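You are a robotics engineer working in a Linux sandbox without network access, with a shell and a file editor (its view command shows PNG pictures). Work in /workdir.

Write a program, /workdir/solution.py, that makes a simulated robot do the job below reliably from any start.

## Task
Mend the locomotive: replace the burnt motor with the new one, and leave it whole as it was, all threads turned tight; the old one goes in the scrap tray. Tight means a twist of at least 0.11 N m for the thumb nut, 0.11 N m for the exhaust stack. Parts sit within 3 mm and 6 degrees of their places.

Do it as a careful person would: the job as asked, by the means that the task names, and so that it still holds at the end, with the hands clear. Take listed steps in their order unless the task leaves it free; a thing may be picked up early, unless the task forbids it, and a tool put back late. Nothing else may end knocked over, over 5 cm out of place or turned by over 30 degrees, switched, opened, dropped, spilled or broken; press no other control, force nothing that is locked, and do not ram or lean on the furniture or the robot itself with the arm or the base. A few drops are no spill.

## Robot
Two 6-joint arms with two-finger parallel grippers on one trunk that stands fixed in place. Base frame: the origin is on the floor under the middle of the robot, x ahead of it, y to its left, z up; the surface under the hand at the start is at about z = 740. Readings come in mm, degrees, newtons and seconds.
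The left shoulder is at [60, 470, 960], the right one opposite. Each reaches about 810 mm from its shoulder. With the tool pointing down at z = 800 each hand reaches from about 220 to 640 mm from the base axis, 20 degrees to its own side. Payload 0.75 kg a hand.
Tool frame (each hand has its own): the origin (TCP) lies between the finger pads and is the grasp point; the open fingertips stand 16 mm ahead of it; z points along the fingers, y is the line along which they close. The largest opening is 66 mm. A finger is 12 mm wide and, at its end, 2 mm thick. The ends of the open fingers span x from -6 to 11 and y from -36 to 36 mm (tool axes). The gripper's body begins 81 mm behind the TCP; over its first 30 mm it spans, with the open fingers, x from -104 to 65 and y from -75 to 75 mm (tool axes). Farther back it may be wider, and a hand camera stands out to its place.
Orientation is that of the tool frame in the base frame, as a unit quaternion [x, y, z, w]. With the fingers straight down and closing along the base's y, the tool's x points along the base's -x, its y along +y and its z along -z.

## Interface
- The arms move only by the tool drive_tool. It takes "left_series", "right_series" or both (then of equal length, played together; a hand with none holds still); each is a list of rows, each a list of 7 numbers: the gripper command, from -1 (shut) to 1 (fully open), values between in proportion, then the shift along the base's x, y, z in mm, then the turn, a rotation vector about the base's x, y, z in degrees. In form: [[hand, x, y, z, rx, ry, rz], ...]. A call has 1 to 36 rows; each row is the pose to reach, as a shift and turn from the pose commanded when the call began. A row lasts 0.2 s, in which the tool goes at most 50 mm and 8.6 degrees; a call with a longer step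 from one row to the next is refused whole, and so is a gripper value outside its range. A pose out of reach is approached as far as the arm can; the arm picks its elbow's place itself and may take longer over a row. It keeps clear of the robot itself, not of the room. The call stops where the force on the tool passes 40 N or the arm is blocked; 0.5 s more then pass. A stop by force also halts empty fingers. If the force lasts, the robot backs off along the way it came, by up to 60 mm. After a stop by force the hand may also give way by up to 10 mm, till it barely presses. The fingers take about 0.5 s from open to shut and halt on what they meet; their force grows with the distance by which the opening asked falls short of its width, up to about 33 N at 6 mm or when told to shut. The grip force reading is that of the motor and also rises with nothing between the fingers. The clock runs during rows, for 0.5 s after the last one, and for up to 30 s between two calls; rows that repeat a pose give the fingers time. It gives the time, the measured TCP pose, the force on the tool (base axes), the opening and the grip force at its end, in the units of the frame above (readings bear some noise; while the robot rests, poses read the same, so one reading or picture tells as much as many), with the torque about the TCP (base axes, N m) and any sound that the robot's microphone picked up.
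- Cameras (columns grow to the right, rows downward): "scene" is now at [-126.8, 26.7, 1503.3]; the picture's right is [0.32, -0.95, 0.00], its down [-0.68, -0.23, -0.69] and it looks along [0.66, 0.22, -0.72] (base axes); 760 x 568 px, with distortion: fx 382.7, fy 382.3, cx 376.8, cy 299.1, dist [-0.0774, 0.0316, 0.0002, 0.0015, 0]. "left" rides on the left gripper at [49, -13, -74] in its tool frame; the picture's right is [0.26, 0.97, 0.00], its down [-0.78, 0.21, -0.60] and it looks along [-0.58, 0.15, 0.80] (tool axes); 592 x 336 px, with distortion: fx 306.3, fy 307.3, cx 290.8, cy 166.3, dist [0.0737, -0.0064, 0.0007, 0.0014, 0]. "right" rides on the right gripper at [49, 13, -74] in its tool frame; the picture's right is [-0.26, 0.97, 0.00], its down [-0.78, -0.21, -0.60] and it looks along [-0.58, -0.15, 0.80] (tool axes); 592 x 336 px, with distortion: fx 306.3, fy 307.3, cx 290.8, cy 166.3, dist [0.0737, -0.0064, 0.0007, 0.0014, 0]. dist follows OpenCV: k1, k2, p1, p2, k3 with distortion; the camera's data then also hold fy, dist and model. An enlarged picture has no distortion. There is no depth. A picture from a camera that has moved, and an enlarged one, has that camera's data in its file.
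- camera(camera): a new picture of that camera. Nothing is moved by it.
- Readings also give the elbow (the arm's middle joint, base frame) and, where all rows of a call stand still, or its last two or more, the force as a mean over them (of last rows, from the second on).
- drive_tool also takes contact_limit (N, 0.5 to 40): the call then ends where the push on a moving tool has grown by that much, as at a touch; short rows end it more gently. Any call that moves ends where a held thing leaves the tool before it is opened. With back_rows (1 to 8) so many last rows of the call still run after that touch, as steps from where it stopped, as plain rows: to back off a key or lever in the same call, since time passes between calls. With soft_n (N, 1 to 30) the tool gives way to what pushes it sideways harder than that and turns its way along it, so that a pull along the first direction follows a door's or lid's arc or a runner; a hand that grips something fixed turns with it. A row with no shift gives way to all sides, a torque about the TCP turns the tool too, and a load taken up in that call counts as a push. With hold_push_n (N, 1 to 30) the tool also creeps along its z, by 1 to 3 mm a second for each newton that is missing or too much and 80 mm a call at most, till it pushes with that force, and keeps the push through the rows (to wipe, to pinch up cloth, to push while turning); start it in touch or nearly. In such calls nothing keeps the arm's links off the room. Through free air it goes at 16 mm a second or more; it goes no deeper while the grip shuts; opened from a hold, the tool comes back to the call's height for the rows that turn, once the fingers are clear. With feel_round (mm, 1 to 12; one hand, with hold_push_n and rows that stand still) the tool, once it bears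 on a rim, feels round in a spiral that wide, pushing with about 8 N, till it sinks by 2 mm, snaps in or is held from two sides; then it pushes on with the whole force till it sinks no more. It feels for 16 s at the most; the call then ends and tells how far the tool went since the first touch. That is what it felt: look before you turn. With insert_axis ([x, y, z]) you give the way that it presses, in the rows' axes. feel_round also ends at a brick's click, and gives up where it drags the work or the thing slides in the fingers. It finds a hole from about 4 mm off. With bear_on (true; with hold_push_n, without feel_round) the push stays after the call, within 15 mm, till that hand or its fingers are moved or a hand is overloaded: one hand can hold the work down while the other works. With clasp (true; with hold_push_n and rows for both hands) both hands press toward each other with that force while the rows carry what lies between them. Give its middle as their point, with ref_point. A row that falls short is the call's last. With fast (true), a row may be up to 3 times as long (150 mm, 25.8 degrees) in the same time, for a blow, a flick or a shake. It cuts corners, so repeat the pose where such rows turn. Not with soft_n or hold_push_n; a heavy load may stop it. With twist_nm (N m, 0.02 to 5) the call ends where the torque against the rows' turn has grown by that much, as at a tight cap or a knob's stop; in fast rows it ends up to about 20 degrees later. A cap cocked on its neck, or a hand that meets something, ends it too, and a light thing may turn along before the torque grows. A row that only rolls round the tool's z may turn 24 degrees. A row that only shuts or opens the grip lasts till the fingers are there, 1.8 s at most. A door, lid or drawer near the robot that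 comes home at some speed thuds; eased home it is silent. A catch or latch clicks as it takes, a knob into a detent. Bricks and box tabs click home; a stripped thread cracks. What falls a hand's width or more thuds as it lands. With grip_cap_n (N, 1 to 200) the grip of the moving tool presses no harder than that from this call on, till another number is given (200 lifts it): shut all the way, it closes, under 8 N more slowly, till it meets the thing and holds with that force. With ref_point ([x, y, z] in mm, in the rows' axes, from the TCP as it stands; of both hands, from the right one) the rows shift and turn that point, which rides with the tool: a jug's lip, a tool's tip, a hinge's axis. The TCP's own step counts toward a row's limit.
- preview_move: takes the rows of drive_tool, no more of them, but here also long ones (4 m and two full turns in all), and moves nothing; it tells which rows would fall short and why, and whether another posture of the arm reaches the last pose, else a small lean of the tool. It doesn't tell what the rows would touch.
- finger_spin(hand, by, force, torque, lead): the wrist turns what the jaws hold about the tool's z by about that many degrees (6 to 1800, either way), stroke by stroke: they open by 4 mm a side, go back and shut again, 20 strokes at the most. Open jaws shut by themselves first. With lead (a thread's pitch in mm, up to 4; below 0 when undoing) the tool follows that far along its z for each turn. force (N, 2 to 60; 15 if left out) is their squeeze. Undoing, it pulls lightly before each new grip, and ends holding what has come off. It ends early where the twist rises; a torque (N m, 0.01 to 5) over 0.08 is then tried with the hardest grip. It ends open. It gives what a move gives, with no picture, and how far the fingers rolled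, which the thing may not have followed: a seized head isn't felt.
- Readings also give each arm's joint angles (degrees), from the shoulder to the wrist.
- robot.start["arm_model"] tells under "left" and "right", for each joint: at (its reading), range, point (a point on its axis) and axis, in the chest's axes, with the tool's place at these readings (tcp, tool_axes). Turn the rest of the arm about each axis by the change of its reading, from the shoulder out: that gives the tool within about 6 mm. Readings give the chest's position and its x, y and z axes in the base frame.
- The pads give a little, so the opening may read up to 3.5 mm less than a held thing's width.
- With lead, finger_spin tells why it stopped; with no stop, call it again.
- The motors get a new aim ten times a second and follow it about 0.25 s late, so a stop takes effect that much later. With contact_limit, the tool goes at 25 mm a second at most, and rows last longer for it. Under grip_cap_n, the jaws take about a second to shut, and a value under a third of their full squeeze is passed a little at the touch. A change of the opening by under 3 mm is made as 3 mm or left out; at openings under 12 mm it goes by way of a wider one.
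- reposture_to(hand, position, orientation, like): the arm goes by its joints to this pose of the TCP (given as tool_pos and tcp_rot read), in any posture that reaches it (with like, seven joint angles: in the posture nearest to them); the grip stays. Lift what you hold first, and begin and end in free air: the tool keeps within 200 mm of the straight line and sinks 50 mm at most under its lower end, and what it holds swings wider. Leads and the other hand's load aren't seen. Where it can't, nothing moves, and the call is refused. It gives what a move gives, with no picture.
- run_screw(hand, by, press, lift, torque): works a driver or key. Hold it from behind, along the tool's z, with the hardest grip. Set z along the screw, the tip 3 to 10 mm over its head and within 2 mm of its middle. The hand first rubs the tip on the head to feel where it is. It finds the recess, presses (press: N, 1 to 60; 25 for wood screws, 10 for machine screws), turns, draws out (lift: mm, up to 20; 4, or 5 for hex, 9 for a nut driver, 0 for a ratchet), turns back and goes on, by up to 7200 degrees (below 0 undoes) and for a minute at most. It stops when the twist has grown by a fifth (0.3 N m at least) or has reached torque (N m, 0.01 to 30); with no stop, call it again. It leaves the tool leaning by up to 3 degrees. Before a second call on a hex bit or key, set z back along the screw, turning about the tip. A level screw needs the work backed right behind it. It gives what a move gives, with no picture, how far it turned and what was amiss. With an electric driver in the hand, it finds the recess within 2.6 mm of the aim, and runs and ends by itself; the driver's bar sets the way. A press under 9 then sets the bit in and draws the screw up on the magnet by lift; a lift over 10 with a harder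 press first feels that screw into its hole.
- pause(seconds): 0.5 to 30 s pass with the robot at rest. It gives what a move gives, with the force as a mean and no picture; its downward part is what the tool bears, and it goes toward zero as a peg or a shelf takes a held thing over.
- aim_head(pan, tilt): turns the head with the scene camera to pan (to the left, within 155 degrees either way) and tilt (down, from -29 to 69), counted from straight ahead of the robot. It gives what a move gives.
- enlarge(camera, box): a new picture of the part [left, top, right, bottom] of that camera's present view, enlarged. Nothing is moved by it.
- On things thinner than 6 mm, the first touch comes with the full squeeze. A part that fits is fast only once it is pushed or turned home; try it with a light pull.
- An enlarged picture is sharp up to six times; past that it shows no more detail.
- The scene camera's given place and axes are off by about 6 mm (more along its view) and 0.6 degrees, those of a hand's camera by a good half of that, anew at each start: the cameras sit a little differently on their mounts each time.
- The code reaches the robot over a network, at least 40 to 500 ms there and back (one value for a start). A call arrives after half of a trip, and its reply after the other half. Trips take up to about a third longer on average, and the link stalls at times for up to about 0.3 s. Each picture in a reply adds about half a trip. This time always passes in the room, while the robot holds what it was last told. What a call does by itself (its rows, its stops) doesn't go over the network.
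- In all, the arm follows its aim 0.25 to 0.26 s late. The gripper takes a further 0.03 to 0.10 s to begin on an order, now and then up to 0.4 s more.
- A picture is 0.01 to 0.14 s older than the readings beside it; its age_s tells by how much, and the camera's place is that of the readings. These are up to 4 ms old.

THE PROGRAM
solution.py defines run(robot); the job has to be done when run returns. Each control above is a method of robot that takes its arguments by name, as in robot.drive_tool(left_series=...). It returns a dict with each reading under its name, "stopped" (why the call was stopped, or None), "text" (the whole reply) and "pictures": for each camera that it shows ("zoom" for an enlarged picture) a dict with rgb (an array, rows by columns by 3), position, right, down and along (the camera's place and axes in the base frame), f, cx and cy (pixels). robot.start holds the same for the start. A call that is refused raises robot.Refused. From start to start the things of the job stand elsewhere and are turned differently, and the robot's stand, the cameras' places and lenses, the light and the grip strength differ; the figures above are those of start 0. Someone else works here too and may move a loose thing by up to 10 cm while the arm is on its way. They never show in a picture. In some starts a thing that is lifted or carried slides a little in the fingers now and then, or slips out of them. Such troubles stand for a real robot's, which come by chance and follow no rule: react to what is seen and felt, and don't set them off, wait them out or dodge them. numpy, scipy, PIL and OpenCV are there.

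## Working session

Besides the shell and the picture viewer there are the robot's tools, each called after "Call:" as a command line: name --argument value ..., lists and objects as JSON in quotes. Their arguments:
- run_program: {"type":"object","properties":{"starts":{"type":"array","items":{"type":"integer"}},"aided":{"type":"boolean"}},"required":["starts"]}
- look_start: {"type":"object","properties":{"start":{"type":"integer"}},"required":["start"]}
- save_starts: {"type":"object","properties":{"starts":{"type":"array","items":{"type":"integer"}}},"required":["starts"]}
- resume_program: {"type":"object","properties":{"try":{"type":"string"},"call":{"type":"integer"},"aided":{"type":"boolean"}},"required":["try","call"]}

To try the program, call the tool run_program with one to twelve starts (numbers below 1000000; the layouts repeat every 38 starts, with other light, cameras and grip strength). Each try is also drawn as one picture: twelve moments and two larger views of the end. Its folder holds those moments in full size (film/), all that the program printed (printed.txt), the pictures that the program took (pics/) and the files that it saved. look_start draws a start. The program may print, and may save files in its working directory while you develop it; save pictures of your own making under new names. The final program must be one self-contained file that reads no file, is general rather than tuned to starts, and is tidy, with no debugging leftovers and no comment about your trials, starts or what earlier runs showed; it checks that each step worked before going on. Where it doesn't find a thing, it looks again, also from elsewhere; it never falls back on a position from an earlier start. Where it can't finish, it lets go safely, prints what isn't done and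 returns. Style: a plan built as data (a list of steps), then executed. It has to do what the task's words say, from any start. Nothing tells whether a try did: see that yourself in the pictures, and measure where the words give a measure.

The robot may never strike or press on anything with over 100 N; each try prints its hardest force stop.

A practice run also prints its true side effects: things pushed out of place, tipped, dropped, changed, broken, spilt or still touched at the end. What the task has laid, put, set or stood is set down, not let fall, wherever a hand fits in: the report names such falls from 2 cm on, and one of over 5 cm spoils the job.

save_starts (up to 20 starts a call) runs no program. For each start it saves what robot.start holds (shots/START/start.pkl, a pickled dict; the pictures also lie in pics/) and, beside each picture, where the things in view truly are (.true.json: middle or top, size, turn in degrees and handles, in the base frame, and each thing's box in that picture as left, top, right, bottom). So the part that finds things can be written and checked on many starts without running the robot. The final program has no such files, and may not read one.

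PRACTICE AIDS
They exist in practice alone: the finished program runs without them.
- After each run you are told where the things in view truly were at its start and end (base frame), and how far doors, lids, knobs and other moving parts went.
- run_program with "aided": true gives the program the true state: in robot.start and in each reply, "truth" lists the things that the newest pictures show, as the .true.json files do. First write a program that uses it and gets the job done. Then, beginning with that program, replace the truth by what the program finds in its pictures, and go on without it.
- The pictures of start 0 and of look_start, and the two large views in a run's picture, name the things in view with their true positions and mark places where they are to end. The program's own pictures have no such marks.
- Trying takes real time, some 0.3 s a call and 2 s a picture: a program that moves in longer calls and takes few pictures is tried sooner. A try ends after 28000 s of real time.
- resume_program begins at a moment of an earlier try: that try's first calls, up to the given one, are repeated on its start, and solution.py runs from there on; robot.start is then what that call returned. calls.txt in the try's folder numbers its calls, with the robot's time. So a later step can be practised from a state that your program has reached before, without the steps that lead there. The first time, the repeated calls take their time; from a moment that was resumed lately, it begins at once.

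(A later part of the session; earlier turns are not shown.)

```bash
cd /workdir && cat dev/world.py
```

```text
from arm import *
from parts import *


# ---------------------------------------------------------------- what is where

PLANAR = np.array([1, 1, 0.02, 0.01, 0.01, 1])
SEEN, GLIMPSED = 0.45, 0.35         # shares of a thing's outline that a picture has to show


def match(view, things, names, pivot, sigma, **options):
    """Fit the named things, as one rigid group, to the picture."""
    return fit(view, list(things.values()), [k for k, name in enumerate(things) if name in names], pivot, sigma, **options)


def fingers(tool, gap):
    return {s: (shape, tool @ pose((0, s * gap / 2, 0))) for s, shape in FINGERS.items()}


def frame_round(view, point, radius):
    """A box of the picture that holds a ball round the point."""
    size = np.array([view.width, view.height])
    half = size * np.clip(radius * view.f / np.linalg.norm(point - view.pose[:3, 3]) / view.width, 1 / 12, 0.5)
    middle = np.clip(view.project(point), half, size - half)
    return [round(v) for v in (*(middle - half), *(middle + half))]


def peaks(view, colour, radius, background, allowed, count=4):
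    """The patches that look most like this colour would on grey, as (likeness, middle); their radius is in pixels."""
    wanted = tones(colour) - tones(GREY)
    miss = np.linalg.norm((view.tones - background - wanted) * (0.5, 1, 1), axis=2) / np.linalg.norm(wanted * (0.5, 1, 1))
    likeness = cv2.GaussianBlur((np.exp(-2 * miss ** 2) * allowed).astype(np.float32), (0, 0), radius / 2)
    tops = np.argwhere((likeness == cv2.dilate(likeness, np.ones((2 * int(radius) + 1,) * 2))) & (likeness > 0.15))
    return sorted(((likeness[y, x], (x, y)) for y, x in tops), reverse=True)[:count]


def turned(T, part):
    """The poses in which a part looks as it does at T."""
    return [T @ pose(rotation=rot((0, 0, yaw))) for yaw in part.likeness]


def resting_poses(part):
    """How a part can rest with its mark over the origin of a level surface."""
    turns = [rot((0, 0, yaw)) for yaw in range(0, part.likeness[1] if len(part.likeness) > 1 else 360, 30)]
    if part.likeness == ROUND and part.bounds[1, 2] > 2 * part.width / 1.5:
        turns += [rot((0, 0, yaw)) @ rot((0, 90, 0)) for yaw in ROUND]
    return [pose((*-(R @ part.mark)[:2], -(part.shape.corners @ R[2]).min()), R) for R in turns]


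class World:
    """Where the things are, in the work frame, and the ways to see it."""

    def __init__(self, robot, hands):
        self.robot, self.hands = robot, hands
        self.at = {name: pose(part.place) for name, part in PARTS.items() if name not in ("new motor", "tray")}
        self.fitted = set(self.at)      # the parts that sit in their places on the chassis
        self.scrapped = set()           # the parts that lie in the tray
        self.held = None                # (hand, name, the part's pose in the tool frame)
        self.scene = None               # the scene camera's whole view

    def things(self, hand=None, tool=None):
        things = {"board": (BOARD, np.eye(4)), "chassis": (CHASSIS, np.eye(4))}
        things.update({name: (PARTS[name].shape, T) for name, T in self.at.items()})
        if hand:
            tool = hand.pose if tool is None else tool
            things.update(fingers(tool, hand.gap))
            if self.held:
                things[self.held[1]] = (PARTS[self.held[1]].shape, tool @ self.held[2])
        return things

    @property
    def loco(self):
        return {"chassis", *self.fitted}

    # ---- with the scene camera

    def close_up(self, point, radius):
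        box = frame_round(self.scene, np.asarray(point, float), radius)
        view = View(self.robot.enlarge(camera="scene", box=box)["pictures"]["zoom"])
        view.pose = self.scene.pose
        return view

    def move_frame(self, motion):
        self.scene.pose = inv(motion) @ self.scene.pose
        for hand in self.hands:
            hand.frame = hand.frame @ motion

    def find_loco(self):
        """Find the locomotive, and lay the work frame on it."""
        for pan, tilt in ((0, 52), (25, 48), (-25, 48)):
            self.robot.aim_head(pan=pan, tilt=tilt)
            self.scene = View(self.robot.camera(camera="scene")["pictures"]["scene"])
            pixels = np.stack(np.meshgrid(np.arange(self.scene.width), np.arange(self.scene.height)), -1)
            below = self.scene.on_level(pixels, 830).reshape(*pixels.shape[:2], 3)
            in_reach = (np.abs(below[..., :2] - (430, 0)) < (230, 400)).all(-1)
            radius = 40 * self.scene.f / 900
            for _, (x, y) in peaks(self.scene, GREEN, radius, np.median(self.scene.tones, axis=(0, 1)), in_reach):
                view = self.close_up(below[y, x], 330)
                for yaw in sorted(ROUND, key=lambda yaw: min(yaw, 360 - yaw)):
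                    frame = pose((*below[y, x, :2], 0), rot((0, 0, yaw)))
                    view.pose = inv(frame) @ self.scene.pose
                    found = match(view, self.things(), self.loco | {"board"}, (0, 0, 800), (40, 40, 8, 0.5, 0.5, 12),
                                  reach=70, turns=(-12, -6, 0, 6, 12))
                    if found.score > GLIMPSED - 0.1:
                        self.move_frame(frame @ twist(found.x * (1, 1, 0, 0, 0, 1), np.zeros(3)))
                        found = match(self.close_up((0, 0, 780), 330), self.things(), self.loco | {"board"}, (0, 0, 780),
                                      (6, 6, 6, 0.6, 0.6, 0.6), reach=20)
                        self.scene.pose = inv(found.motion) @ self.scene.pose
                        return
        raise Trouble("the locomotive is not to be seen")

    def follow_loco(self, view):
        """Keep the work frame on the locomotive, should it have been moved with or on its board."""
        for spread, options in ((4, dict(reach=12)), (50, dict(reach=180, turns=range(-15, 16, 5), tries=6))):
            found = match(view, self.things(), self.loco | {"board"}, (0, 0, 780), spread * PLANAR * (1, 1, 1, 1, 1, 0.25), **options)
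            if found.score > GLIMPSED:
                self.move_frame(found.motion)
                view.pose = self.scene.pose
                found = match(view, self.things(), self.loco, (0, 0, 790), 2 * PLANAR, reach=12)
                return self.move_frame(found.motion if found.score > GLIMPSED else np.eye(4))
        raise Trouble("the board is not where it was")

    def survey(self):
        """See where the loose things lie now. One that is found nowhere is taken to be hidden where it was."""
        tiles = {y: self.close_up((-30, y, 760), 220) for y in (0, -230, 230)}
        self.follow_loco(tiles[0])
        for view in tiles.values():
            view.pose = self.scene.pose
        loose, unseen = set(PARTS) - self.fitted - self.scrapped - {self.held and self.held[1]}, {}
        for name in sorted(loose & set(self.at)):
            view = tiles[min(tiles, key=lambda y: abs(y - self.at[name][1, 3]))]
            score, T = self.confirm(view, name, self.at[name])
            if score < GLIMPSED:
                unseen[name] = self.at.pop(name)
            else:
                self.at[name] = T
        for name in sorted(loose - set(self.at), reverse=True):
            if not self.search(tiles.values(), name) and name in unseen:
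                self.at[name] = unseen[name]

    def confirm(self, view, name, T, spread=6.0):
        """How well a part is seen to rest near T, and its pose there."""
        part = PARTS[name]
        things = {**self.things(), name: (part.shape, T)}
        middle = apply(T, part.mark)
        turns = (0,) if part.likeness == ROUND and abs(T[2, 2]) > 0.9 else (-2 * spread, 0, 2 * spread)
        reach = 2 * spread * view.f / np.linalg.norm(middle - view.pose[:3, 3])
        found = match(view, things, {name}, middle, spread * PLANAR, reach=reach, turns=turns)
        return (found.score if found.count > 15 else 0.0), found.motion @ T

    def search(self, views, name):
        """Look for a loose part in these pictures: on the bare board, in its place, then on other tops. Notes it if it is found."""
        best = GLIMPSED
        for guesses in (self.guesses(views, name, [GREY]), self.guesses_in_place(views, name), self.guesses(views, name, TOP_COLOURS)):
            for view, poses in guesses:
                for T in poses:
                    score, T = self.confirm(view, name, T, 8.0)
                    if score > best and self.is_free(name, T):
                        best, self.at[name] = score, T
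                if best > SEEN:
                    return True
        return best > GLIMPSED

    def guesses(self, views, name, colours):
        """For the patches in a part's colour on the tops that have these colours: the picture, and how the part might rest there."""
        part, bodies, patches = PARTS[name], [body for other, body in self.things().items() if other != name], []
        for view in views:
            small = np.stack(np.meshgrid(np.arange(2, view.width, 4), np.arange(2, view.height, 4)), -1)
            shades = cast(bodies, view.pose[:3, 3], view.rays(small))[1].reshape(*small.shape[:2], 3)
            board, tops = ((np.abs(shades[:, :, None] - among).max(-1) < 1).any(-1) for among in ([GREY], colours))
            if board.sum() > 200:
                background = np.median(view.tones[2::4, 2::4][board], axis=0)
                tops = cv2.resize(tops.astype(np.uint8), (view.width, view.height), interpolation=cv2.INTER_NEAREST)
                radius = 0.4 * np.ptp(part.bounds, axis=0).min() * view.f * -view.pose[2, 2] / (view.pose[2, 3] - BOARD_TOP)
                patches += [(likeness, pixel, view) for likeness, pixel in peaks(view, part.colour, radius, background, tops)]
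        for _, pixel, view in sorted(patches, key=lambda patch: -patch[0])[:6]:
            poses = [pose((*view.on_level(pixel, level + apply(T, part.mark)[2])[0, :2], level)) @ T
                     for level in TOP_LEVELS for T in resting_poses(part)]
            yield view, [T for T in poses if self.is_borne(name, T)]

    def guesses_in_place(self, views, name):
        if PARTS[name].place:
            yield from ((view, [pose(PARTS[name].place)]) for view in views if view.inside(view.project(PARTS[name].place), 60))

    def is_borne(self, name, T):
        """Whether there is a top right under a part at T."""
        bodies = [body for other, body in self.things().items() if other != name]
        depth = cast(bodies, np.r_[apply(T, PARTS[name].mark)[:2], 1000], np.array([[0, 0, -1.0]]))[0][0]
        return abs(1000 - depth - apply(T, PARTS[name].shape.corners)[:, 2].min()) < 1.5

    def is_free(self, name, T):
        """Whether a part at T is not just another one that is known to be there."""
        marks = [apply(at, PARTS[other].mark) for other, at in self.at.items() if other != name]
        return np.linalg.norm(np.subtract(marks, apply(T, PARTS[name].mark)), axis=1).min() > 14

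    def off_place(self, name):
        """How far across a part is from its place on the chassis."""
        return np.linalg.norm((self.at[name][:3, 3] - PARTS[name].place)[:2])

    def on_chassis(self, name):
        return self.at[name][2, 3] > OVER_BOARD

    def check_fitted(self, name):
        """Count a part as fitted if it is seen in its place."""
        view = self.close_up((0, 0, 810), 170)
        self.follow_loco(view)
        view.pose = self.scene.pose
        place = min(turned(pose(PARTS[name].place), PARTS[name]), key=lambda T: abs(offset(T, self.at[name])[5]))
        score, seen = self.confirm(view, name, place, 3.0)
        miss = offset(place, seen)
        if score < GLIMPSED or np.linalg.norm(miss[:2]) > 2.4 or abs(miss[5]) > 3:
            return False
        self.at[name] = place
        self.fitted.add(name)
        return True

    def check_scrapped(self, name):
        """Count a part as scrapped if something dark is seen in the red tray."""
        if "tray" not in self.at:
            return False
        tray = self.at["tray"]
        view = self.close_up(tray[:3, 3], 110)
        inside = np.stack(np.meshgrid(np.arange(-40, 41), np.arange(-50, 51), [22]), -1)[:, :, 0]
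        redness = sample(view.tones, view.project(apply(tray, inside)))[..., 1]
        if np.mean(redness < 0.5 * np.median(redness)) > 0.025:
            self.scrapped.add(name)
        return name in self.scrapped

    # ---- with a hand's camera

    def calibrate(self, hand):
        """Find how the camera sits on the hand, from the fingers in its picture."""
        view = hand.view()
        view.pose = hand.stated_mount
        things = {**fingers(np.eye(4), hand.gap), "backdrop": (BACKDROP, np.eye(4))}
        found = match(view, things, set(FINGERS), (0, 0, 0), (3, 3, 3, 0.3, 0.3, 0.3), reach=30)
        if found.score < 0.7:
            raise Trouble(f"the {hand.name} camera does not show its fingers")
        hand.mount = inv(found.motion) @ hand.stated_mount

    def sight_loco(self, hand, view, things, needed=True):
        """The locomotive's motion against where the hand takes it to be."""
        sigma = 1.5 * np.maximum(np.sqrt(np.diag(hand.pose_doubt())), (1, 1, 1, 0.4, 0.4, 0.4))
        pivot = hand.pose[:3, 3]
        found = match(view, things, self.loco, pivot, sigma, reach=15, tries=2)
        if needed and found.score < SEEN:
            wide = match(view, things, self.loco | {"board"}, pivot, np.maximum(sigma, (6, 6, 6, 2, 2, 2)),
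                         reach=45, turns=(-6, -4, -2, 0, 2, 4, 6), tries=5)
            found = max(found, wide, key=lambda f: f.score)
        if needed and found.score < GLIMPSED:
            raise Trouble(f"the {hand.name} camera does not find the locomotive")
        return found

    def take_bearings(self, hand, needed=True):
        """Correct the hand's pose by what its camera sees of the locomotive; a held part may hide it where it is not needed."""
        view = hand.view()
        found = self.sight_loco(hand, view, self.things(hand), needed)
        if found.score > GLIMPSED and found.count > 60:
            hand.learn(inv(found.motion) @ hand.pose, found.info)
        view.pose = hand.pose @ hand.mount
        return view

    def sight(self, hand, view, name, T, sigma):
        """The fit of a part near T to a picture that may show the hand's fingers, or None."""
        part = PARTS[name]
        middle = apply(T, (0, 0, part.hold))
        reach = 3 * sigma[0] * view.f / np.linalg.norm(middle - view.pose[:3, 3])
        found = match(view, {**self.things(hand), name: (part.shape, T)}, {name}, middle, sigma, reach=reach, turns=(-sigma[5], 0, sigma[5]))
        return found if found.score > GLIMPSED - 0.07 and found.count > 25 else None

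    def sight_loose(self, hand, view, name, T):
        """The pose of a loose part that should be near T; if it is not there, its place is forgotten."""
        tilt = 3 if T[2, 3] > BOARD_TOP + 20 else 0.7
        found = self.sight(hand, view, name, T, (4, 4, 2.5, tilt, tilt, 4))
        if not found:
            del self.at[name]
            raise Trouble(f"the {name} is not where it was")
        return found.motion @ T

    def sight_held(self, view):
        """See how the held part sits in the fingers; returns the covariance of that."""
        hand, name, grip = self.held
        tilt = 0.7 if PARTS[name].thread else 4
        found = self.sight(hand, view, name, hand.pose @ grip, (2.5, 2.5, 2.5, tilt, tilt, tilt))
        if not found:
            return np.diag([4, 4, 4, 1, 1, 1.0])
        self.held = hand, name, inv(hand.pose) @ found.motion @ hand.pose @ grip
        return found.doubt(view)

    def sight_over_place(self):
        """See where the held part hangs over the locomotive, with the hand's camera and the scene camera."""
        hand = self.held[0]
        doubt = self.sight_held(self.take_bearings(hand, needed=False)) + hand.pose_doubt()
        _, name, grip = self.held
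        view = self.close_up((0, 0, 840), 150)
        loco = match(view, self.things(hand), self.loco, (0, 0, 790), 2 * PLANAR, reach=8)
        view.pose = inv(loco.motion) @ view.pose
        found = self.sight(hand, view, name, hand.pose @ grip, (2, 2, 2, 0.7, 0.7, 1.5))
        if found and loco.score > GLIMPSED - 0.07:
            x = doubt @ np.linalg.solve(doubt + found.doubt(view), found.x)
            self.held = hand, name, inv(hand.pose) @ twist(x, found.pivot) @ hand.pose @ grip

    def height_over_place(self, hand, name, grip):
        """How far a gripped part is seen to be over its place, be the locomotive lifted along or not."""
        view, T = hand.view(), hand.pose @ grip
        found = self.sight(hand, view, name, T, (2, 2, 2, 0.7, 0.7, 0.7))
        things = self.things(hand)
        things["gripped"] = things.pop(name)[0], T
        loco = self.sight_loco(hand, view, things)
        return (inv(loco.motion) @ (found.motion @ T if found else T))[2, 3] - PARTS[name].place[2]
```

```bash
cd /workdir && cat dev/parts.py dev/harness.py dev/t_plan.py dev/off.py dev/build.py solution.py
```

```text
from vis import *
from dataclasses import dataclass


# ---------------------------------------------------------------- the things
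# Work frame: the origin lies on the floor under the middle of the chassis, y points to the cab's end, z up.
# A loose part has its own frame, with the origin in the middle of its foot.

TABLE_TOP, BOARD_TOP, DECK_TOP, TRAY_FLOOR = 740.0, 752.0, 794.0, 4.0
OVER_BOARD = BOARD_TOP + 22         # a foot that is higher does not rest on the board
BOARD_X, BOARD_Y = (-190.0, 120.0), (-380.0, 380.0)
GREY, WOOD, BEECH, SLEEPER = (135, 132, 130), (170, 130, 90), (175, 135, 85), (70, 52, 45)
BRASS, DULL_BRASS, STEEL, LEAD = (215, 170, 60), (130, 95, 26), (160, 155, 150), (150, 150, 165)
BLACK, SLATE, RED, GREEN, WHITE = (45, 43, 45), (85, 84, 90), (160, 50, 45), (55, 105, 60), (200, 192, 188)
TOP_COLOURS = [WOOD, SLATE, LEAD, GREEN]        # of the tops that a part may come to lie on, the board's aside
TOP_LEVELS = [BOARD_TOP, TABLE_TOP, DECK_TOP, 803.3, 834.0, 856.0]


def around(half, middle=0.0):
    return middle - half, middle + half


def board_solids():
    solids = [(box(around(1000), around(1000), (700, TABLE_TOP)), WOOD), (box(BOARD_X, BOARD_Y, (TABLE_TOP, BOARD_TOP)), GREY),
              (box(around(20.1, 25), around(20.1, 190.4), (BOARD_TOP, 770)), BEECH), (drum(4.7, (769, 770.05), (25, 190.4), 12), SLEEPER)]
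    solids += [(box(around(35.9), around(5.1, 29.1 * k), (BOARD_TOP, 755.2)), SLEEPER) for k in range(-4, 5)]
    for s in (-1, 1):
        solids += [(box(around(2, 17.5 * s), around(125.3), (755.2, 760)), BRASS),
                   (box(around(39.6), around(1.4, 109.5 * s), (BOARD_TOP, 771)), BEECH)]
        solids += [(box(around(8, 37.9 * t), around(8.9, 72.8 * s), (BOARD_TOP, 779.2)), BEECH) for t in (-1, 1)]
    return solids


def chassis_solids():
    solids = [(box(around(42.25), around(104.2), (792, DECK_TOP)), SLATE), (box(around(38.9), around(104.2), (782.3, 792)), BLACK),
              (box(around(27), around(104.2), (766, 782.3)), BLACK),
              (np.vstack([box(around(36.7), around(22.6, 72.2), [DECK_TOP]), box(around(34.3), around(20.2, 72.2), [803.3])]), WOOD),
              (drum(5.4, (793, 794.05), (0, -14), 14), (15, 15, 15)),
              (drum(2.8, (DECK_TOP, 852.7), (0, -86.1), 12), DULL_BRASS), (drum(2, (852.7, 866.5), (0, -86.1), 10), STEEL)]
    for s in (-1, 1):
        solids += [(box(around(41.7), (104.2 * s, 107.4 * s), (766.8, DECK_TOP)), RED),
                   (box(around(11.8), (107.4 * s, 114.2 * s), (781.5, 790.7)), BLACK),
                   (box(around(38.8), around(6.3, 35.5 * s), (778.9, 788)), BRASS),
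                   (box(around(8), around(1.4, 68 * s - 28.3), (DECK_TOP, 798.3)), BLACK),
                   (drum(4, (DECK_TOP, 824), (0, 32 * s - 14), 12), DULL_BRASS), (drum(2, (824, 844), (0, 32 * s - 14), 10), STEEL)]
        solids += [(box(around(1.4, 22 * s), around(8, y), (DECK_TOP, 798.3)), BLACK) for y in (22.1, -82.3)]
    inner, outer = (drum(radius, (DECK_TOP, 800.3), (0, -14), 16).reshape(2, 16, 3) for radius in (12.3, 15.45))
    return solids + [(np.vstack([ring[:, [k - 1, k]].reshape(-1, 3) for ring in (inner, outer)]), (225, 218, 205)) for k in range(16)]


def cab_solids():
    arch = [(41.3 * t, 104.2 - 8.1 * t * t) for t in np.linspace(-1, 1, 11)] + [(-41.3, 94.1), (41.3, 94.1)]
    solids = [(box(around(39.2), around(25.05), (0, 95)), GREEN), (np.array([(x, y, z) for y in around(27.15) for x, z in arch]), WHITE),
              (box(around(27.9), (-35.9, -25.05), (62.2, 65.1)), GREEN), (box(around(39.6), around(10.1), (29.5, 42.7)), (200, 110, 70)),
              (box(around(39.5), around(18.3), (57.6, 87.3)), BRASS), (box(around(39.7), around(16.45), (59.45, 85.45)), BLACK)]
    for s in (-1, 1):
        solids += [(box(around(12.3, 18.1 * s), around(25.35), (69.5, 89.4)), BRASS),
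                   (box(around(10.45, 18.1 * s), around(25.55), (71.35, 87.55)), BLACK)]
    return solids


def bonnet_solids():
    solids = [(box(around(26.1), around(72.1), (0, 62)), GREEN), (box(around(20.1), (-72.9, -72.1), (7.8, 54.4)), (110, 80, 35)),
              (drum(3.2, (61, 62.05), (0, -58), 12), (15, 20, 15))]
    return solids + [(box(around(27.1), around(1.25, y), (19.6, 26.6)), BRASS) for y in (28.3, -15.9, -60.1)]


def motor_solids(can, cap):
    return [(drum(12.05, (15, 40.3)), can), (drum(12.05, (40.3, 45)), cap), (drum(3.8, (0, 15), sides=12), DULL_BRASS)]


def tray_solids():
    corners = [drum(radius, [z], (x, y), 12) for radius, z in ((4.5, 0), (6.3, 2.5), (7, 22)) for x in (-38, 38) for y in (-48, 48)]
    return [(np.vstack(corners), (150, 50, 45))]


def finger_solids(s):
    tip = [(9.4, -0.1, 16.2), (9.4, 1.6, 16.2), (-0.5, -0.1, 15.7), (-0.5, 1.6, 15.7),
           (15.2, 4.55, -30), (18.6, 21.9, -30), (-16.8, 4.4, -30), (-16.8, 21.9, -30)]
    root = [(15.2, 4, -30.1), (19, 23, -30.1), (-17, 4, -30.1), (-17, 23, -30.1), (-32, 7.5, -70), (-32, 45, -70), (26, 5, -70), (26, 45, -70)]
    knuckle = drum(12, (4, 46), (15, -46), 12)[:, [0, 2, 1]]
    return [(np.array(corners) * (1, s, 1), colour) for corners, colour in ((tip, (35, 32, 30)), (root, None), (knuckle, None))]


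BOARD, CHASSIS = Shape(board_solids()), Shape(chassis_solids())
FINGERS = {s: Shape(finger_solids(s)) for s in (-1, 1)}
BACKDROP = Shape([(box(around(900), around(900), (400, 410)), (400, 400, 400))])
ROUND = tuple(range(0, 360, 30))


@dataclass
class Part:
    shape: Shape
    colour: tuple               # a colour that tells it from the board ...
    mark: tuple                 # ... and the middle of what has it
    likeness: tuple = (0,)      # turns about its upright axis that leave it alike
    place: tuple = None         # its foot on the chassis
    hold: float = 0.0           # the height at which the pads take it ...
    spins: tuple = (0,)         # ... with the tool turned by one of these
    width: float = 0.0          # between the pads
    opening: float = 0.0        # of the fingers that come and go
    entry: float = 0.0          # how far over its place it meets its guides ...
    key: tuple = (0, 0, 0)      # ... with this point
    lift: float = 0.0           # how far over its place it is clear of the rest
    thread: float = 0.0         # degrees for which its thread surely holds

    @property
    def bounds(self):
        return np.array([self.shape.corners.min(0), self.shape.corners.max(0)])


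def nut(y):
    shape = Shape([(drum(10, (4, 12)), (150, 115, 40)), (drum(5.5, (0, 4), sides=14), DULL_BRASS), (drum(2.3, (11, 12.05), sides=12), (70, 45, 12))])
    return Part(shape, (190, 145, 40), (0, 0, 9), ROUND, (0, y, 834), 11, (0,), 20, 34, 12, lift=32, thread=2130)


def motor(can, cap, colour, mark):
    return Part(Shape(motor_solids(can, cap)), colour, mark, ROUND, (0, -14, 779), 33, (0,), 24, 40, 15, lift=45)


PARTS = {
    "cab": Part(Shape(cab_solids()), GREEN, (0, 0, 45), (0,), (0, 72.3, DECK_TOP), 82, (0, 180), 52, 66, 10, lift=78),
    "stack": Part(Shape([(drum(7.9, (0, 30)), (30, 30, 30)), (drum(9.55, (30, 33)), (150, 115, 40)), (drum(6.8, (32, 33.1)), BLACK)]),
                  (45, 42, 38), (0, 0, 17), ROUND, (0, -86.1, 856), 13, (0,), 16, 42, 12, lift=32, thread=1650),
    "bonnet": Part(Shape(bonnet_solids()), GREEN, (0, 0, 40), (0,), (0, -28.1, DECK_TOP), 42, (90, -90), 52, 66, 14, (0, -15, 25), 90),
    "rear nut": nut(18),
    "front nut": nut(-46),
    "ballast": Part(Shape([(box(around(14.9), around(42), (0, 10)), LEAD)] + [(drum(3.1, (9, 10.05), (0, y), 12), BLACK) for y in (-32, 32)]),
                    (120, 120, 138), (0, 0, 8), (0, 180), (0, -14, 824), 9, (90,), 30, 46, 22, lift=42),
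    "burnt motor": motor((75, 50, 32), (75, 70, 72), (65, 50, 42), (0, 0, 32)),
    "new motor": motor((165, 160, 158), (200, 70, 60), (190, 62, 55), (0, 0, 43)),
    "tray": Part(Shape(tray_solids()), (150, 50, 45), (0, 0, 14), (0, 180)),
}

# Boxes (low corner, high corner) that the gripper keeps out of: the board and what is fixed on it, and what may stand round it.
FIXED_BOXES = np.array([[(-1000, -1000, 700), (1000, 1000, BOARD_TOP)], [(5, 170, 740), (45, 211, 770)],
                        [(-46, -126, 740), (46, 126, DECK_TOP)], [(-37, 49, 740), (37, 95, 804)],
                        [(-4, 14, 740), (4, 22, 846)], [(-4, -50, 740), (4, -42, 846)], [(-3, -89, 740), (3, -83, 868)],
                        [(185, -1000, 740), (1000, 1000, 1010)], [(-1000, 490, 740), (1000, 1000, 880)],
                        [(-1000, -1000, 740), (1000, -490, 880)]], float)
TRUNK = np.array([(-1000, -1000, 740), (200, 1000, 842)], float)         # in the base frame
"""dev harness: logging, overlays, checkpoints"""
import sys, time, pickle, os, traceback, inspect
sys.path.insert(0,'/workdir/dev')
import numpy as np, cv2
import world as W, job as J, arm as A
from job import *
from dbg import draw
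np.set_printoptions(precision=1,suppress=True,linewidth=200)
OUT=open('out.txt','w'); T0=time.time(); DRV=[]
def say(*a): print(*a,file=OUT,flush=True)
NAMES={'locomotive cab':'cab','engine bonnet':'bonnet','exhaust stack':'stack','locomotive chassis':'chassis','scrap tray':'tray','locomotive project board':'board'}
class Counter:
    def __init__(s,robot): s.r=robot; s.n=0; s.start=robot.start; s.Refused=robot.Refused; s.last=robot.start; s.truth={}; s.C=None; s.note(robot.start)
    def note(s,r):
        s.fresh=[]
        for t in r.get('truth') or []:
            if 'centre' in t:
                k=NAMES.get(t['name'],t['name']); s.truth[k]=t; s.fresh.append(k)
                if k=='chassis' and s.C is None: s.C=np.array(t['centre'])*(1,1,0)
    def __getattr__(s,name):
        def f(**kw):
            r=getattr(s.r,name)(**kw); s.n+=1; s.note(r)
            if 'left_tool_pos' in r: s.last=r
            if r.get('stopped'): say('   STOP',s.n,name,r['stopped'][:260])
            snd=[l for l in r.get('text','').split('\n') if 'sound' in l.lower() or 'heard' in l.lower()]
            if snd: say('   SOUND',s.n,snd)
            return r
        return f
    def tell(s,*keys):
        return '; '.join('%s %s y%d t%d'%(k,np.array(t['centre'])-s.C,t['yaw'],t['tilt']) for k,t in s.truth.items() if any(x in k for x in keys) and s.C is not None)
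VERBOSE=False; R=None; SAVE=True; CNT=[0]
_match=W.match
def match(view,things,names,pivot,sigma,**o):
    F=_match(view,things,names,pivot,sigma,**o)
    st=[f.function for f in inspect.stack(0)[1:4]]
    if 'search' in st[:2]: return F
    tag='loco' if 'chassis' in names else str(sorted(names)[0])
    if st[0]=='follow_loco' and F.score>.45 and np.abs(F.x).max()<.5: return F
    if st[0]!='confirm' or st[1]=='check_fitted' or F.score<.42 or np.abs(F.x[:2]).max()>4:
        say('   %d %s/%s %s x'%(R.n,st[1],st[0],tag),F.x,'s%.2f n%d'%(F.score,F.count))
    if SAVE and (st[0]!='confirm' or st[1]=='check_fitted' or F.score<.5):
        B=[(sh,F.motion@T if k in names else T) for k,(sh,T) in things.items()]
        im=draw(view,B,[i for i,k in enumerate(things) if k in names],k=1,text='%d %s %.2f'%(R.n,tag,F.score)); CNT[0]+=1
        os.makedirs('ov',exist_ok=True); cv2.imwrite('ov/%04d_%d_%s.jpg'%(R.n,CNT[0]%10,tag.replace(' ','')),im[...,::-1])
    return F
W.match=match
def wrap(cls,name,post):
    f=getattr(cls,name)
    def g(s,*a,**k):
        n0=R.n; r=f(s,*a,**k); post(s,r,n0,*a,**k); return r
    g.__name__=name; setattr(cls,name,g)
def tilt(T): return np.degrees(np.arcsin(T[:2,2]))
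wrap(Hand,'ease',lambda h,r,n0,goal,point,*a,**k: (R.n>n0+2 or inspect.stack(0)[2].function=='seat') and say('   %d ease x%d miss'%(R.n,R.n-n0),apply(h.pose,point)-goal))
wrap(Hand,'plumb',lambda h,r,n0,goal,point,*a,**k: inspect.stack(0)[2].function in ('seat','comes_off') and say('   %d plumb x%d miss'%(R.n,R.n-n0),apply(h.pose,point)-goal))
wrap(Hand,'set_gap',lambda h,r,n0,gap: gap==0 and inspect.stack(0)[3].function!='regrip' and say('   %d shut gap %.1f pad'%(R.n,h.gap),apply(h.pose,PAD),'tilt',tilt(h.pose)))
wrap(Hand,'roll',lambda h,r,n0,*a,**k: h.grip<-.9 and (VERBOSE or inspect.stack(0)[3].function!='unscrew' or h.torque<-.2 or abs(h.gap-PARTS['stack'].width+1.5)>1 and h.gap<17) and say('   %d rolled to %.0f gap %.1f pad'%(R.n,h.q[5],h.gap),apply(h.pose,PAD),'tilt',tilt(h.pose),'M %.2f'%h.torque))
def _pressed(h,r,n0,*a,**k):
    held=M.world.held
    say('   %d press'%R.n,a,k,'foot',(h.pose@held[2])[:3,3] if held else apply(h.pose,PAD),'F',r[h.name+'_contact_force'],'|',' / '.join(l for l in r['text'].split('\n') if not l.startswith(("left joints","right joints",'left_','right_','chest','head','truth','time')))[:300])
wrap(Hand,'press',_pressed)
wrap(Planner,'transfer',lambda p,r,n0,name,*a,**k: r and say('   plan',name,r[0].name,'pitch %.0f'%np.degrees(np.arccos(-r[1][2,2])),'J6',[round(r[0].joints_for(T@r[1])[5]) for T in r[2:]],'stretch',[round(r[0].stretch(T@r[1])) for T in r[2:]],'to',r[3][:3,3],'lean',tilt(r[2]@r[1]),tilt(r[3]@r[1])))
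wrap(Planner,'screwing',lambda p,r,n0,name: say('   screwing',name,r[0].name,'lean %.1f'%np.degrees(np.arccos(min(1,-r[1][2,2]))),'stretch %.0f'%r[0].stretch(pose(PARTS[name].place)@r[1])))
wrap(Planner,'viewpoint',lambda p,r,n0,h,T,t: say('   viewpoint',(r-T)[:2,3]))
GOAL=[None]; _steer=Hand.steer
def steer(h,goal,point,*a):
    GOAL[0]=(np.array(goal),np.array(point)); _steer(h,goal,point,*a); GOAL[0]=None
Hand.steer=steer
_drive=Hand.drive
def drive(h,rows,slack,**o):
    q0,s0=h.q.copy(),h.slack.copy()
    try: return _drive(h,rows,slack,**o)
    finally: DRV.append(dict(n=R.n,hand=h.name,q0=q0,s0=s0,q1=h.q.copy(),rows=np.array(rows),slack=np.array(slack),opt=o,by=inspect.stack(0)[2].function,held=M.world.held[1] if M.world.held else None,grip=h.grip,s1=h.slack.copy(),F=R.last[h.name+'_contact_force'],M=R.last[h.name+'_moment'],T=h.pose,gap=h.gap,rest=h.command()[1],t=R.last['time'],goal=GOAL[0]))
Hand.drive=drive
J.print=lambda *a: (say('!!',R.n,*a),say(''.join(traceback.format_exc(limit=-4).splitlines(True)[1:-1:3])),save('t%d'%R.n))
def _over(w,r,n0): h,name,g=w.held; say('   %d hangs at'%R.n,offset(pose(PARTS[name].place),h.pose@g))
wrap(World,'sight_over_place',_over)
wrap(World,'height_over_place',lambda w,r,n0,*a: say('   %d over place %.1f'%(R.n,r)))
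def save(tag):
    w=M.world
    d=dict(n=R.n,C=R.C,hands=[{k:v for k,v in h.__dict__.items() if k!='robot'} for h in M.hands],world={k:v for k,v in w.__dict__.items() if k not in('robot','hands','held')},held=w.held and (w.held[0].name,)+w.held[1:],
           extra={k:v for k,v in M.__dict__.items() if k not in ('hands','world','planner','troubles')})
    pickle.dump(d,open(tag+'.pkl','wb')); say('== saved',tag,'call',R.n,'t',R.last['time'],'real %.0f'%(time.time()-T0)); pickle.dump(DRV,open('drv.pkl','wb'))
def begin(robot,state=None):
    global R,M
    R=Counter(robot)
    if state:
        d=pickle.load(open(state,'rb'))
        if 'arm_model' not in R.start: R.start={**pickle.load(open('/workdir/shots/11/start.pkl','rb')),**R.start}
    M=Mender(R)
    if state:
        R.n=d['n']; R.C=d['C']
        for h,s in zip(M.hands,d['hands']): h.__dict__.update({'last_read':s['q'],**s})
        M.world.__dict__.update(d['world']); M.__dict__.update(d['extra'])
        if d['held']: M.world.held=([h for h in M.hands if h.name==d['held'][0]][0],)+tuple(d['held'][1:])
    return R,M
def steps(first,last):
    for k in range(first,last):
        action,name=J.PLAN[k]; say('STEP',k,action.__name__,name)
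        M.perform(action,name)
        say('   at',M.world.at[name][:3,3] if name in M.world.at else None,'| true',R.tell(name.split()[-1] if 'motor' not in name else name)); save('s%d'%k)
def guarded(f):
    def run(robot):
        try: f(robot)
        except Exception: say(traceback.format_exc(limit=-5)); save('fail')
    return run
"""offline: plan the whole job for each known layout"""
from off import *
import json, glob
def world_for(n):
    M=Mender(Fake(n)); tr={t['name']:t for f in glob.glob('/workdir/shots/%d/pics/*.true.json'%n) for t in (lambda d: d if isinstance(d,list) else d.get('things',d))(json.load(open(f))) if 'centre' in t}
    C=next(np.add(tr[k]['centre'],d) for k,d in (('locomotive chassis',0),('engine bonnet',(0,28,0)),('scrap tray',(-50,290,0)),('locomotive project board',(35,0,0)),('locomotive cab',(0,-68,0))) if k in tr)*(1.,1,0)
    for h in M.hands: h.frame=pose(C); h.q=h.joints_for(M.rest_pose(h))
    w=M.world; w.at['tray']=pose((50,-290,752)); m=tr.get('new motor',{'centre':C+(0,250,774),'tilt':0}); c=np.array(m['centre'])-C
    w.at['new motor']=pose((c[0],c[1],752)) if m['tilt']<45 else pose(c,rot((0,90,0)))@pose((0,0,-22.5))
    return M,C
def tell(r):
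    h,g,a,b=r; return '%s%+d(%d,%d)'%(h.name[0],round(math.degrees(math.atan2(-(g[:3,:3].T@(0,0,1))[0],-g[2,2])*-1)),h.joints_for(a@g)[5],h.joints_for(b@g)[5])
if __name__=='__main__':
  for n in map(int,sys.argv[1:]):
    M,C=world_for(n); w,p=M.world,M.planner; out=[]; t=time.time()
    try:
      for act,name in PLAN:
        part=PARTS[name]; k=act.__name__
        if k=='set_aside':
            sp=p.spots(name)
            if part.thread: h,g=p.screwing(name); end=p.poses_allowed(h,name,rolled(g,-STROKE),sp)[0]; s='%s~%.1f'%(h.name[0],np.degrees(np.arccos(min(1,-g[2,2]))))
            else: r=p.transfer(name,w.at[name],sp); end=r[3]; s=tell(r)
            w.fitted.discard(name); s+='@%d,%d'%tuple(end[:2,3])
        else:
            f=(lambda T:p.onto_stud(name,T)) if k=='screw_on' else (lambda T:p.transfer(name,T,[w.at['tray']@pose((0,0,4))] if k=='scrap' else [pose(part.place)]))
            r=f(w.at[name]); s=''
            if not r: r=p.stopover(name,f); w.at[name]=r[3]; s='VIA '+tell(r)+'@%d,%d '%tuple(r[3][:2,3]); r=f(w.at[name])
            s+=tell(r) if k!='screw_on' else ''; end=r[3]; (w.fitted.discard if k=='scrap' else w.fitted.add)(name)
        w.at[name]=end; out.append(name[:2]+' '+s) if s else 0
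    except Exception as e: out.append('FAIL %s %r'%(name,e))
    print(n,C[:2],'%.0fs'%(time.time()-t),' | '.join(out))
"""offline: load a checkpoint without a robot"""
import pickle, sys, time
from job import *
from dbg import draw
from mont import mont
np.set_printoptions(precision=2,suppress=True,linewidth=200)
class Fake:
    Refused=ValueError
    def __init__(s,n=11): s.start=pickle.load(open('/workdir/shots/%d/start.pkl'%n,'rb'))
def restore(f):
    d=pickle.load(open(f,'rb')); M=Mender(Fake())
    for h,s in zip(M.hands,d['hands']): h.__dict__.update(s)
    M.world.__dict__.update(d['world'])
    if d['held']: M.world.held=([h for h in M.hands if h.name==d['held'][0]][0],)+tuple(d['held'][1:])
    return M
def overlay(view,things,names,F,k=2):
    B=[(sh,F.motion@T if n in names else T) for n,(sh,T) in things.items()]
    return draw(view,B,[i for i,n in enumerate(things) if n in names],k=k,text='%.2f'%F.score)
"""concatenate the modules into one file"""
import re,sys
HEAD='''"""Mend the locomotive: take it apart, scrap the burnt motor, fit the new one and put all back with the threads tight.

Things are found by fitting the edges of simple solid models to the cameras' pictures. The same fits correct the arms'
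readings, and a model of the joints' friction lets the soft arms be steered to a fraction of a millimetre.
PLAN, at the end, lists the steps. Units are mm, degrees, N and N m.
"""
import copy
import itertools
import math
from dataclasses import dataclass

import cv2
import numpy as np
from scipy.spatial import ConvexHull
from scipy.spatial.transform import Rotation
'''
out=HEAD
for m in ('vis','parts','arm','world','job'):
    s=open('/workdir/dev/%s.py'%m).read()
    out+='\n\n'+s[s.index('# ------'):].rstrip()+'\n'
open(sys.argv[1] if len(sys.argv)>1 else '/workdir/solution.py','w').write(out)
import sys; sys.path.insert(0,'/workdir/dev')
from harness import *
@guarded
def run(robot):
    J.ATTEMPTS=3
    R,M=begin(robot); steps(0,15)
```

```bash
cd /workdir && cat dev/vis.py
```

```text
import math
import cv2
import numpy as np
from scipy.spatial import ConvexHull
from scipy.spatial.transform import Rotation


# ---------------------------------------------------------------- poses

def rot(vector):
    """Rotation matrix of a rotation vector in degrees."""
    return cv2.Rodrigues(np.radians(np.asarray(vector, float)))[0]


def rotvec(matrix):
    return np.degrees(Rotation.from_matrix(matrix[:3, :3]).as_rotvec())


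def pose(position=(0, 0, 0), rotation=None):
    T = np.eye(4)
    T[:3, 3] = position
    if rotation is not None:
        T[:3, :3] = rotation
    return T


def inv(T):
    return pose(-T[:3, :3].T @ T[:3, 3], T[:3, :3].T)


def apply(T, points):
    return np.asarray(points, float) @ T[:3, :3].T + T[:3, 3]


def twist(x, pivot):
    """The motion that turns by x[3:] about the pivot and shifts by x[:3]."""
    R = rot(x[3:])
    return pose(pivot - R @ pivot + x[:3], R)


def offset(A, B):
    """Shift and turn that lead from pose A to pose B."""
    return np.r_[B[:3, 3] - A[:3, 3], rotvec(B[:3, :3] @ A[:3, :3].T)]


# ---------------------------------------------------------------- shapes

def box(x, y, z):
    return np.array([(a, b, c) for a in x for b in y for c in z], float)


def drum(radius, z, at=(0, 0), sides=28):
    angles = np.arange(sides) * 2 * math.pi / sides
    radius = radius * (1 + 3.3 / sides ** 2)
    return np.array([(at[0] + radius * math.cos(a), at[1] + radius * math.sin(a), h) for h in z for a in angles])


class Shape:
    """A rigid thing made of convex solids, each given as (corners, colour). A solid without a colour only hides."""

    def __init__(self, solids):
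        self.solids, corners, edges, normals = [], [], [], []
        count = 0
        for points, colour in solids:
            hull = ConvexHull(points)
            planes = hull.equations
            middle = points.mean(0)
            unique = planes[np.unique(planes.round(4) + 0.0, axis=0, return_index=True)[1]]
            self.solids.append((unique, middle, np.linalg.norm(points - middle, axis=1).max(), colour))
            for a, face in enumerate(hull.simplices):
                for k, b in enumerate(hull.neighbors[a]):
                    if colour is not None and a < b and planes[a, :3] @ planes[b, :3] < 0.99999:
                        edges.append(np.delete(face, k) + count)
                        normals.append((planes[a, :3], planes[b, :3]))
            corners.append(points)
            count += len(points)
        self.corners = np.vstack(corners)
        self.edges = np.array(edges, int).reshape(-1, 2)
        self.normals = np.array(normals).reshape(-1, 2, 3)
        self.sharp = (self.normals[:, 0] * self.normals[:, 1]).sum(1) < 0.85


def cast(bodies, eye, rays):
    """Distance, shaded colour (NaN where unknown) and body index of what each unit ray meets first."""
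    depth = np.full(len(rays), np.inf)
    colours = np.full((len(rays), 3), np.nan)
    owner = np.full(len(rays), -1)
    for index, (shape, T) in enumerate(bodies):
        origin, local = apply(inv(T), eye), rays @ T[:3, :3]
        for planes, middle, radius, colour in shape.solids:
            reach = middle - origin
            span = reach @ reach - radius ** 2
            near = np.flatnonzero(local @ reach > (math.sqrt(span) if span > 0 else -np.inf))
            if not len(near):
                continue
            slope = local[near] @ planes[:, :3].T
            slope[np.abs(slope) < 1e-9] = 1e-9
            t = -(planes[:, :3] @ origin + planes[:, 3]) / slope
            entries = np.where(slope < 0, t, -np.inf)
            entry = entries.max(1)
            hit = (entry < np.where(slope > 0, t, np.inf).min(1)) & (entry > 0) & (entry < depth[near])
            near = near[hit]
            depth[near], owner[near] = entry[hit], index
            if colour is None:
                colours[near] = np.nan
            else:
                upward = planes[entries[hit].argmax(1), :3] @ T[2, :3]
                colours[near] = np.outer(0.65 + 0.35 * upward, colour)
    return depth, colours, owner


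# ---------------------------------------------------------------- pictures

TONES = np.array([[1 / 3, 1 / 3, 1 / 3], [1.6, -1.6, 0], [0.8, 0.8, -1.6]], np.float32)


def tones(rgb):
    """Log brightness and two colour ratios: their steps at an edge do not depend on the light's strength or cast."""
    return np.log(np.asarray(rgb, np.float32) + 20) @ TONES.T


class View:
    """A picture with its lens and the camera's pose (x right, y down, z along the view)."""

    def __init__(self, picture):
        self.rgb = np.asarray(picture["rgb"])
        self.height, self.width = self.rgb.shape[:2]
        self.f = picture["f"]
        self.K = np.array([[self.f, 0, picture["cx"]], [0, picture.get("fy", self.f), picture["cy"]], [0, 0, 1.0]])
        self.dist = np.array(picture.get("dist", np.zeros(5)), float)
        axes = np.array([picture["right"], picture["down"], picture["along"]], float).T
        self.pose = pose(picture["position"], Rotation.from_matrix(axes).as_matrix())
        self.smooth = cv2.GaussianBlur(self.rgb.astype(np.float32), (0, 0), 0.6)
        self.tones = tones(self.smooth)

    def project(self, points):
        local = apply(inv(self.pose), points)
        xy = local[..., :2] / np.maximum(local[..., 2:], 1e-6)
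        x, y = np.clip(xy[..., 0], -1.8, 1.8), np.clip(xy[..., 1], -1.8, 1.8)
        k1, k2, p1, p2, k3 = self.dist
        r2 = x * x + y * y
        gain = 1 + r2 * (k1 + r2 * (k2 + r2 * k3))
        bent = np.stack([x * gain + 2 * p1 * x * y + p2 * (r2 + 2 * x * x),
                         y * gain + 2 * p2 * x * y + p1 * (r2 + 2 * y * y)], -1)
        return bent * self.K.diagonal()[:2] + self.K[:2, 2]

    def rays(self, pixels):
        xy = cv2.undistortPoints(np.asarray(pixels, float).reshape(-1, 1, 2), self.K, self.dist)[:, 0]
        rays = np.c_[xy, np.ones(len(xy))] @ self.pose[:3, :3].T
        return rays / np.linalg.norm(rays, axis=1, keepdims=True)

    def on_level(self, pixels, z):
        """Where the rays of these pixels meet the level plane at height z."""
        eye, rays = self.pose[:3, 3], self.rays(pixels)
        return eye + rays * ((z - eye[2]) / rays[:, 2:])

    def inside(self, pixels, margin=0):
        return ((pixels >= margin) & (pixels <= np.array([self.width, self.height]) - 1 - margin)).all(-1)


def sample(image, pixels):
    pixels = pixels.astype(np.float32)
    return cv2.remap(image, pixels[..., 0], pixels[..., 1], cv2.INTER_LINEAR, borderMode=cv2.BORDER_REPLICATE)


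# ---------------------------------------------------------------- fitting shapes to pictures

def outline(view, bodies, wanted, spacing=4.0):
    """Points on the visible edges of the wanted bodies, with their normals in the picture and the tone step to expect."""
    eye = view.pose[:3, 3]
    found = []
    for index in wanted:
        shape, T = bodies[index]
        ends = shape.corners[shape.edges]
        facing = np.einsum("ekc,ec->ek", shape.normals, apply(inv(T), eye) - ends[:, 0]) > 0
        shown = np.flatnonzero((facing[:, 0] != facing[:, 1]) | (facing.all(1) & shape.sharp))
        if not len(shown):
            continue
        ends = apply(T, ends[shown])
        along = ends[:, 1] - ends[:, 0]
        length = np.linalg.norm(along, axis=1)
        closest = ends[:, 0] + along * np.clip(((eye - ends[:, 0]) * along).sum(1) / length ** 2, 0, 1)[:, None]
        steps = np.r_[0, np.cumsum(length * view.f / np.linalg.norm(closest - eye, axis=1) / spacing)]
        marks = np.arange(0.5, steps[-1])
        edge = np.searchsorted(steps, marks) - 1
        share = (marks - steps[edge]) / np.diff(steps)[edge]
        found.append(np.c_[ends[edge, 0] + along[edge] * share[:, None], along[edge] / length[edge, None],
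                           np.full(len(edge), index), shown[edge], share])
    found = np.vstack(found) if found else np.zeros((0, 9))
    found = found[((found[:, :3] - eye) @ view.pose[:3, 2] > 15) & view.inside(view.project(found[:, :3]), 3)]
    if not len(found):
        return found[:, :3], found[:, :2], found[:, :3], found[:, 6:]
    points = found[:, :3]
    pixels = view.project(points)
    tangent = view.project(points + 0.2 * found[:, 3:6]) - pixels
    normal = tangent[:, ::-1] * (1, -1) / (np.linalg.norm(tangent, axis=1, keepdims=True) + 1e-9)
    distance = np.linalg.norm(points - eye, axis=1)
    depth, colours, _ = cast(bodies, eye, np.vstack([(points - eye) / distance[:, None],
                                                     view.rays(pixels - 1.5 * normal), view.rays(pixels + 1.5 * normal)]))
    depth, colours = depth.reshape(3, -1), colours.reshape(3, -1, 3)
    step = tones(colours[2]) - tones(colours[1])
    keep = (depth[0] > distance - 0.15) & (np.linalg.norm(np.nan_to_num(step), axis=1) > 0.15)
    return points[keep], normal[keep], step[keep], found[keep, 6:]


def search_edges(view, pixels, normal, step, reach):
    """For each point: how far along its normal the picture shows the expected step, and how well it does (0 to 1)."""
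    shifts = np.arange(-reach - 2, reach + 2.1, 0.5)
    line = pixels[:, None] + normal[:, None] * shifts[:, None]
    profile = sample(view.tones, line)
    change = profile[:, 4:] - profile[:, :-4]
    size = np.linalg.norm(step, axis=1, keepdims=True)
    agreement = np.einsum("nsc,nc->ns", change, step / size)
    quality = np.tanh(np.maximum(agreement, 0) / (0.08 + 0.25 * size)) * np.clip(agreement / (np.linalg.norm(change, axis=2) + 1e-6), 0, 1)
    peak = (agreement[:, 2:-2] >= agreement[:, 1:-3]) & (agreement[:, 2:-2] >= agreement[:, 3:-1])
    rating = quality[:, 2:-2] * peak * np.exp(-0.5 * (shifts[4:-4] / (0.8 * reach)) ** 2)
    best = rating.argmax(1) + 2
    rows = np.arange(len(best))[:, None]
    plain = sample(view.smooth, line)
    slope = (plain[:, 3:-1] - plain[:, 1:-3])[rows, best[:, None] + np.arange(-2, 3)]
    weight = np.maximum(np.einsum("nsc,nc->ns", slope, slope[:, 2]), 0)
    weight = (weight - 0.8 * weight.min(1, keepdims=True)) + 1e-6
    fine = weight @ np.arange(-1, 1.1, 0.5) / weight.sum(1)
    return shifts[best + 2] + 1.2 * fine, quality[rows[:, 0], best] * (rating.max(1) > 0.1)


def jacobian(view, points, normal, pivot):
    base = view.project(points)
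    return np.stack([((view.project(apply(twist(0.02 * unit, pivot), points)) - base) * normal).sum(1) / 0.02
                     for unit in np.eye(6)], 1)


def coarse_guesses(view, points, normal, step, reach, turns, count):
    """The best few shifts and turns of the outline in the picture, as displacements of its points."""
    blur = max(1.2, reach / 14)
    stride = max(1, round(blur * 0.8))
    soft = cv2.GaussianBlur(view.tones, (0, 0), blur)
    gy, gx = np.gradient(soft * 2.5 * blur, axis=(0, 1))
    pad = int(reach) + 2
    field = np.pad(np.concatenate([gx, gy], 2), ((pad, pad), (pad, pad), (0, 0)))
    grid = np.arange(-(int(reach) // stride), int(reach) // stride + 1) * stride
    pick = np.unique(np.linspace(0, len(points) - 1, 260).astype(int))
    size = np.linalg.norm(step[pick], axis=1)
    probe = (normal[pick, :, None] * (step[pick] / size[:, None])[:, None]).reshape(-1, 6).astype(np.float32)
    pixels = view.project(points)
    middle = pixels.mean(0)
    guesses = []
    for turn in turns:
        turned = middle + (pixels - middle) @ rot((0, 0, turn))[:2, :2].T
        at = np.clip(turned[pick].round().astype(int), 0, (view.width - 1, view.height - 1)) + pad
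        patches = field[at[:, 1, None, None] + grid[:, None], at[:, 0, None, None] + grid]
        response = np.einsum("nyxc,nc->nyx", patches, probe) / (0.08 + 0.4 * size[:, None, None])
        score = np.tanh(response).clip(-0.3).mean(0).astype(np.float32)
        for y, x in np.argwhere(score == cv2.dilate(score, np.ones((5, 5)))):
            guesses.append((score[y, x], turned + (grid[x], grid[y]) - pixels))
    guesses.sort(key=lambda guess: -guess[0])
    chosen = []
    for _, shift in guesses[:60]:
        if all(np.abs(shift - other).max() > 3 * blur for other in chosen):
            chosen.append(shift)
    return chosen[:count]


class Fit:
    """The motion that lays some bodies on their edges in a picture; `score` is the share of the outline that was found."""

    def __init__(self, x, pivot, score=0.0, count=0, info=None):
        self.x, self.pivot, self.motion, self.score, self.count = x, pivot, twist(x, pivot), score, count
        self.info = np.zeros((6, 6)) if info is None else info

    def doubt(self, view):
        """The covariance of a small thing's shift and turn: its distance from the camera is the least sure."""
        ray = 0.015 * np.r_[self.pivot - view.pose[:3, 3], 0, 0, 0]
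        return np.linalg.inv(self.info + 0.05 * np.eye(6)) + 0.04 * np.eye(6) + np.outer(ray, ray)


def refine(view, bodies, moving, pivot, sigma, x, reaches):
    """Gauss-Newton on the edge distances, from the motion x, with a prior of the given spread around no motion."""
    prior = np.diag(1 / np.square(sigma))
    for reach in reaches:
        motion = twist(x, pivot)
        moved = [(shape, motion @ T if i in moving else T) for i, (shape, T) in enumerate(bodies)]
        points, normal, step, _ = outline(view, moved, moving)
        if len(points) < 8:
            return Fit(x, pivot)
        for _ in range(2):
            pixels = view.project(points)
            gap, quality = search_edges(view, pixels, normal, step, reach)
            J = jacobian(view, points, normal, pivot + x[:3])
            dx = np.zeros(6)
            for scale in (reach, reach / 2, reach / 4, reach / 4):
                weight = quality / (1 + ((gap - J @ dx) / scale) ** 2) ** 2
                info = (J.T * weight) @ J / (1.0 + 0.4 * reach) ** 2
                dx = np.linalg.solve(info + prior, (J.T * weight) @ gap / (1.0 + 0.4 * reach) ** 2 - prior @ x)
            points = apply(twist(dx, pivot + x[:3]), points)
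            x = np.r_[x[:3] + dx[:3], rotvec(rot(dx[3:]) @ rot(x[3:]))]
    support = quality * np.exp(-0.5 * ((gap - J @ dx) / 0.8) ** 2)
    return Fit(x, pivot, support.mean(), len(points), info)


def fit(view, bodies, moving, pivot, sigma, reach=0, turns=(0,), tries=3):
    """Move the given bodies together till they match the picture; with a reach (pixels), first search that far."""
    sigma, pivot = np.asarray(sigma, float), np.asarray(pivot, float)
    starts = [np.zeros(6)]
    points, normal, step, _ = outline(view, bodies, moving)
    if reach and len(points) >= 8:
        J = np.vstack([jacobian(view, points, np.tile(axis, (len(points), 1)), pivot) for axis in np.eye(2)])
        starts = [np.linalg.solve(J.T @ J / len(points) + np.diag(4 / sigma ** 2), J.T @ shift.T.ravel() / len(points))
                  for shift in coarse_guesses(view, points, normal, step, reach, turns, tries)]
    fits = [refine(view, bodies, moving, pivot, sigma, x, (8, 4) if reach > 15 else (4,)) for x in starts]
    best = max(fits, key=lambda f: f.score * f.count ** 0.25 * math.exp(-0.004 * np.sum((f.x / sigma) ** 2)))
    return refine(view, bodies, moving, pivot, sigma, best.x, (3, 2))
```

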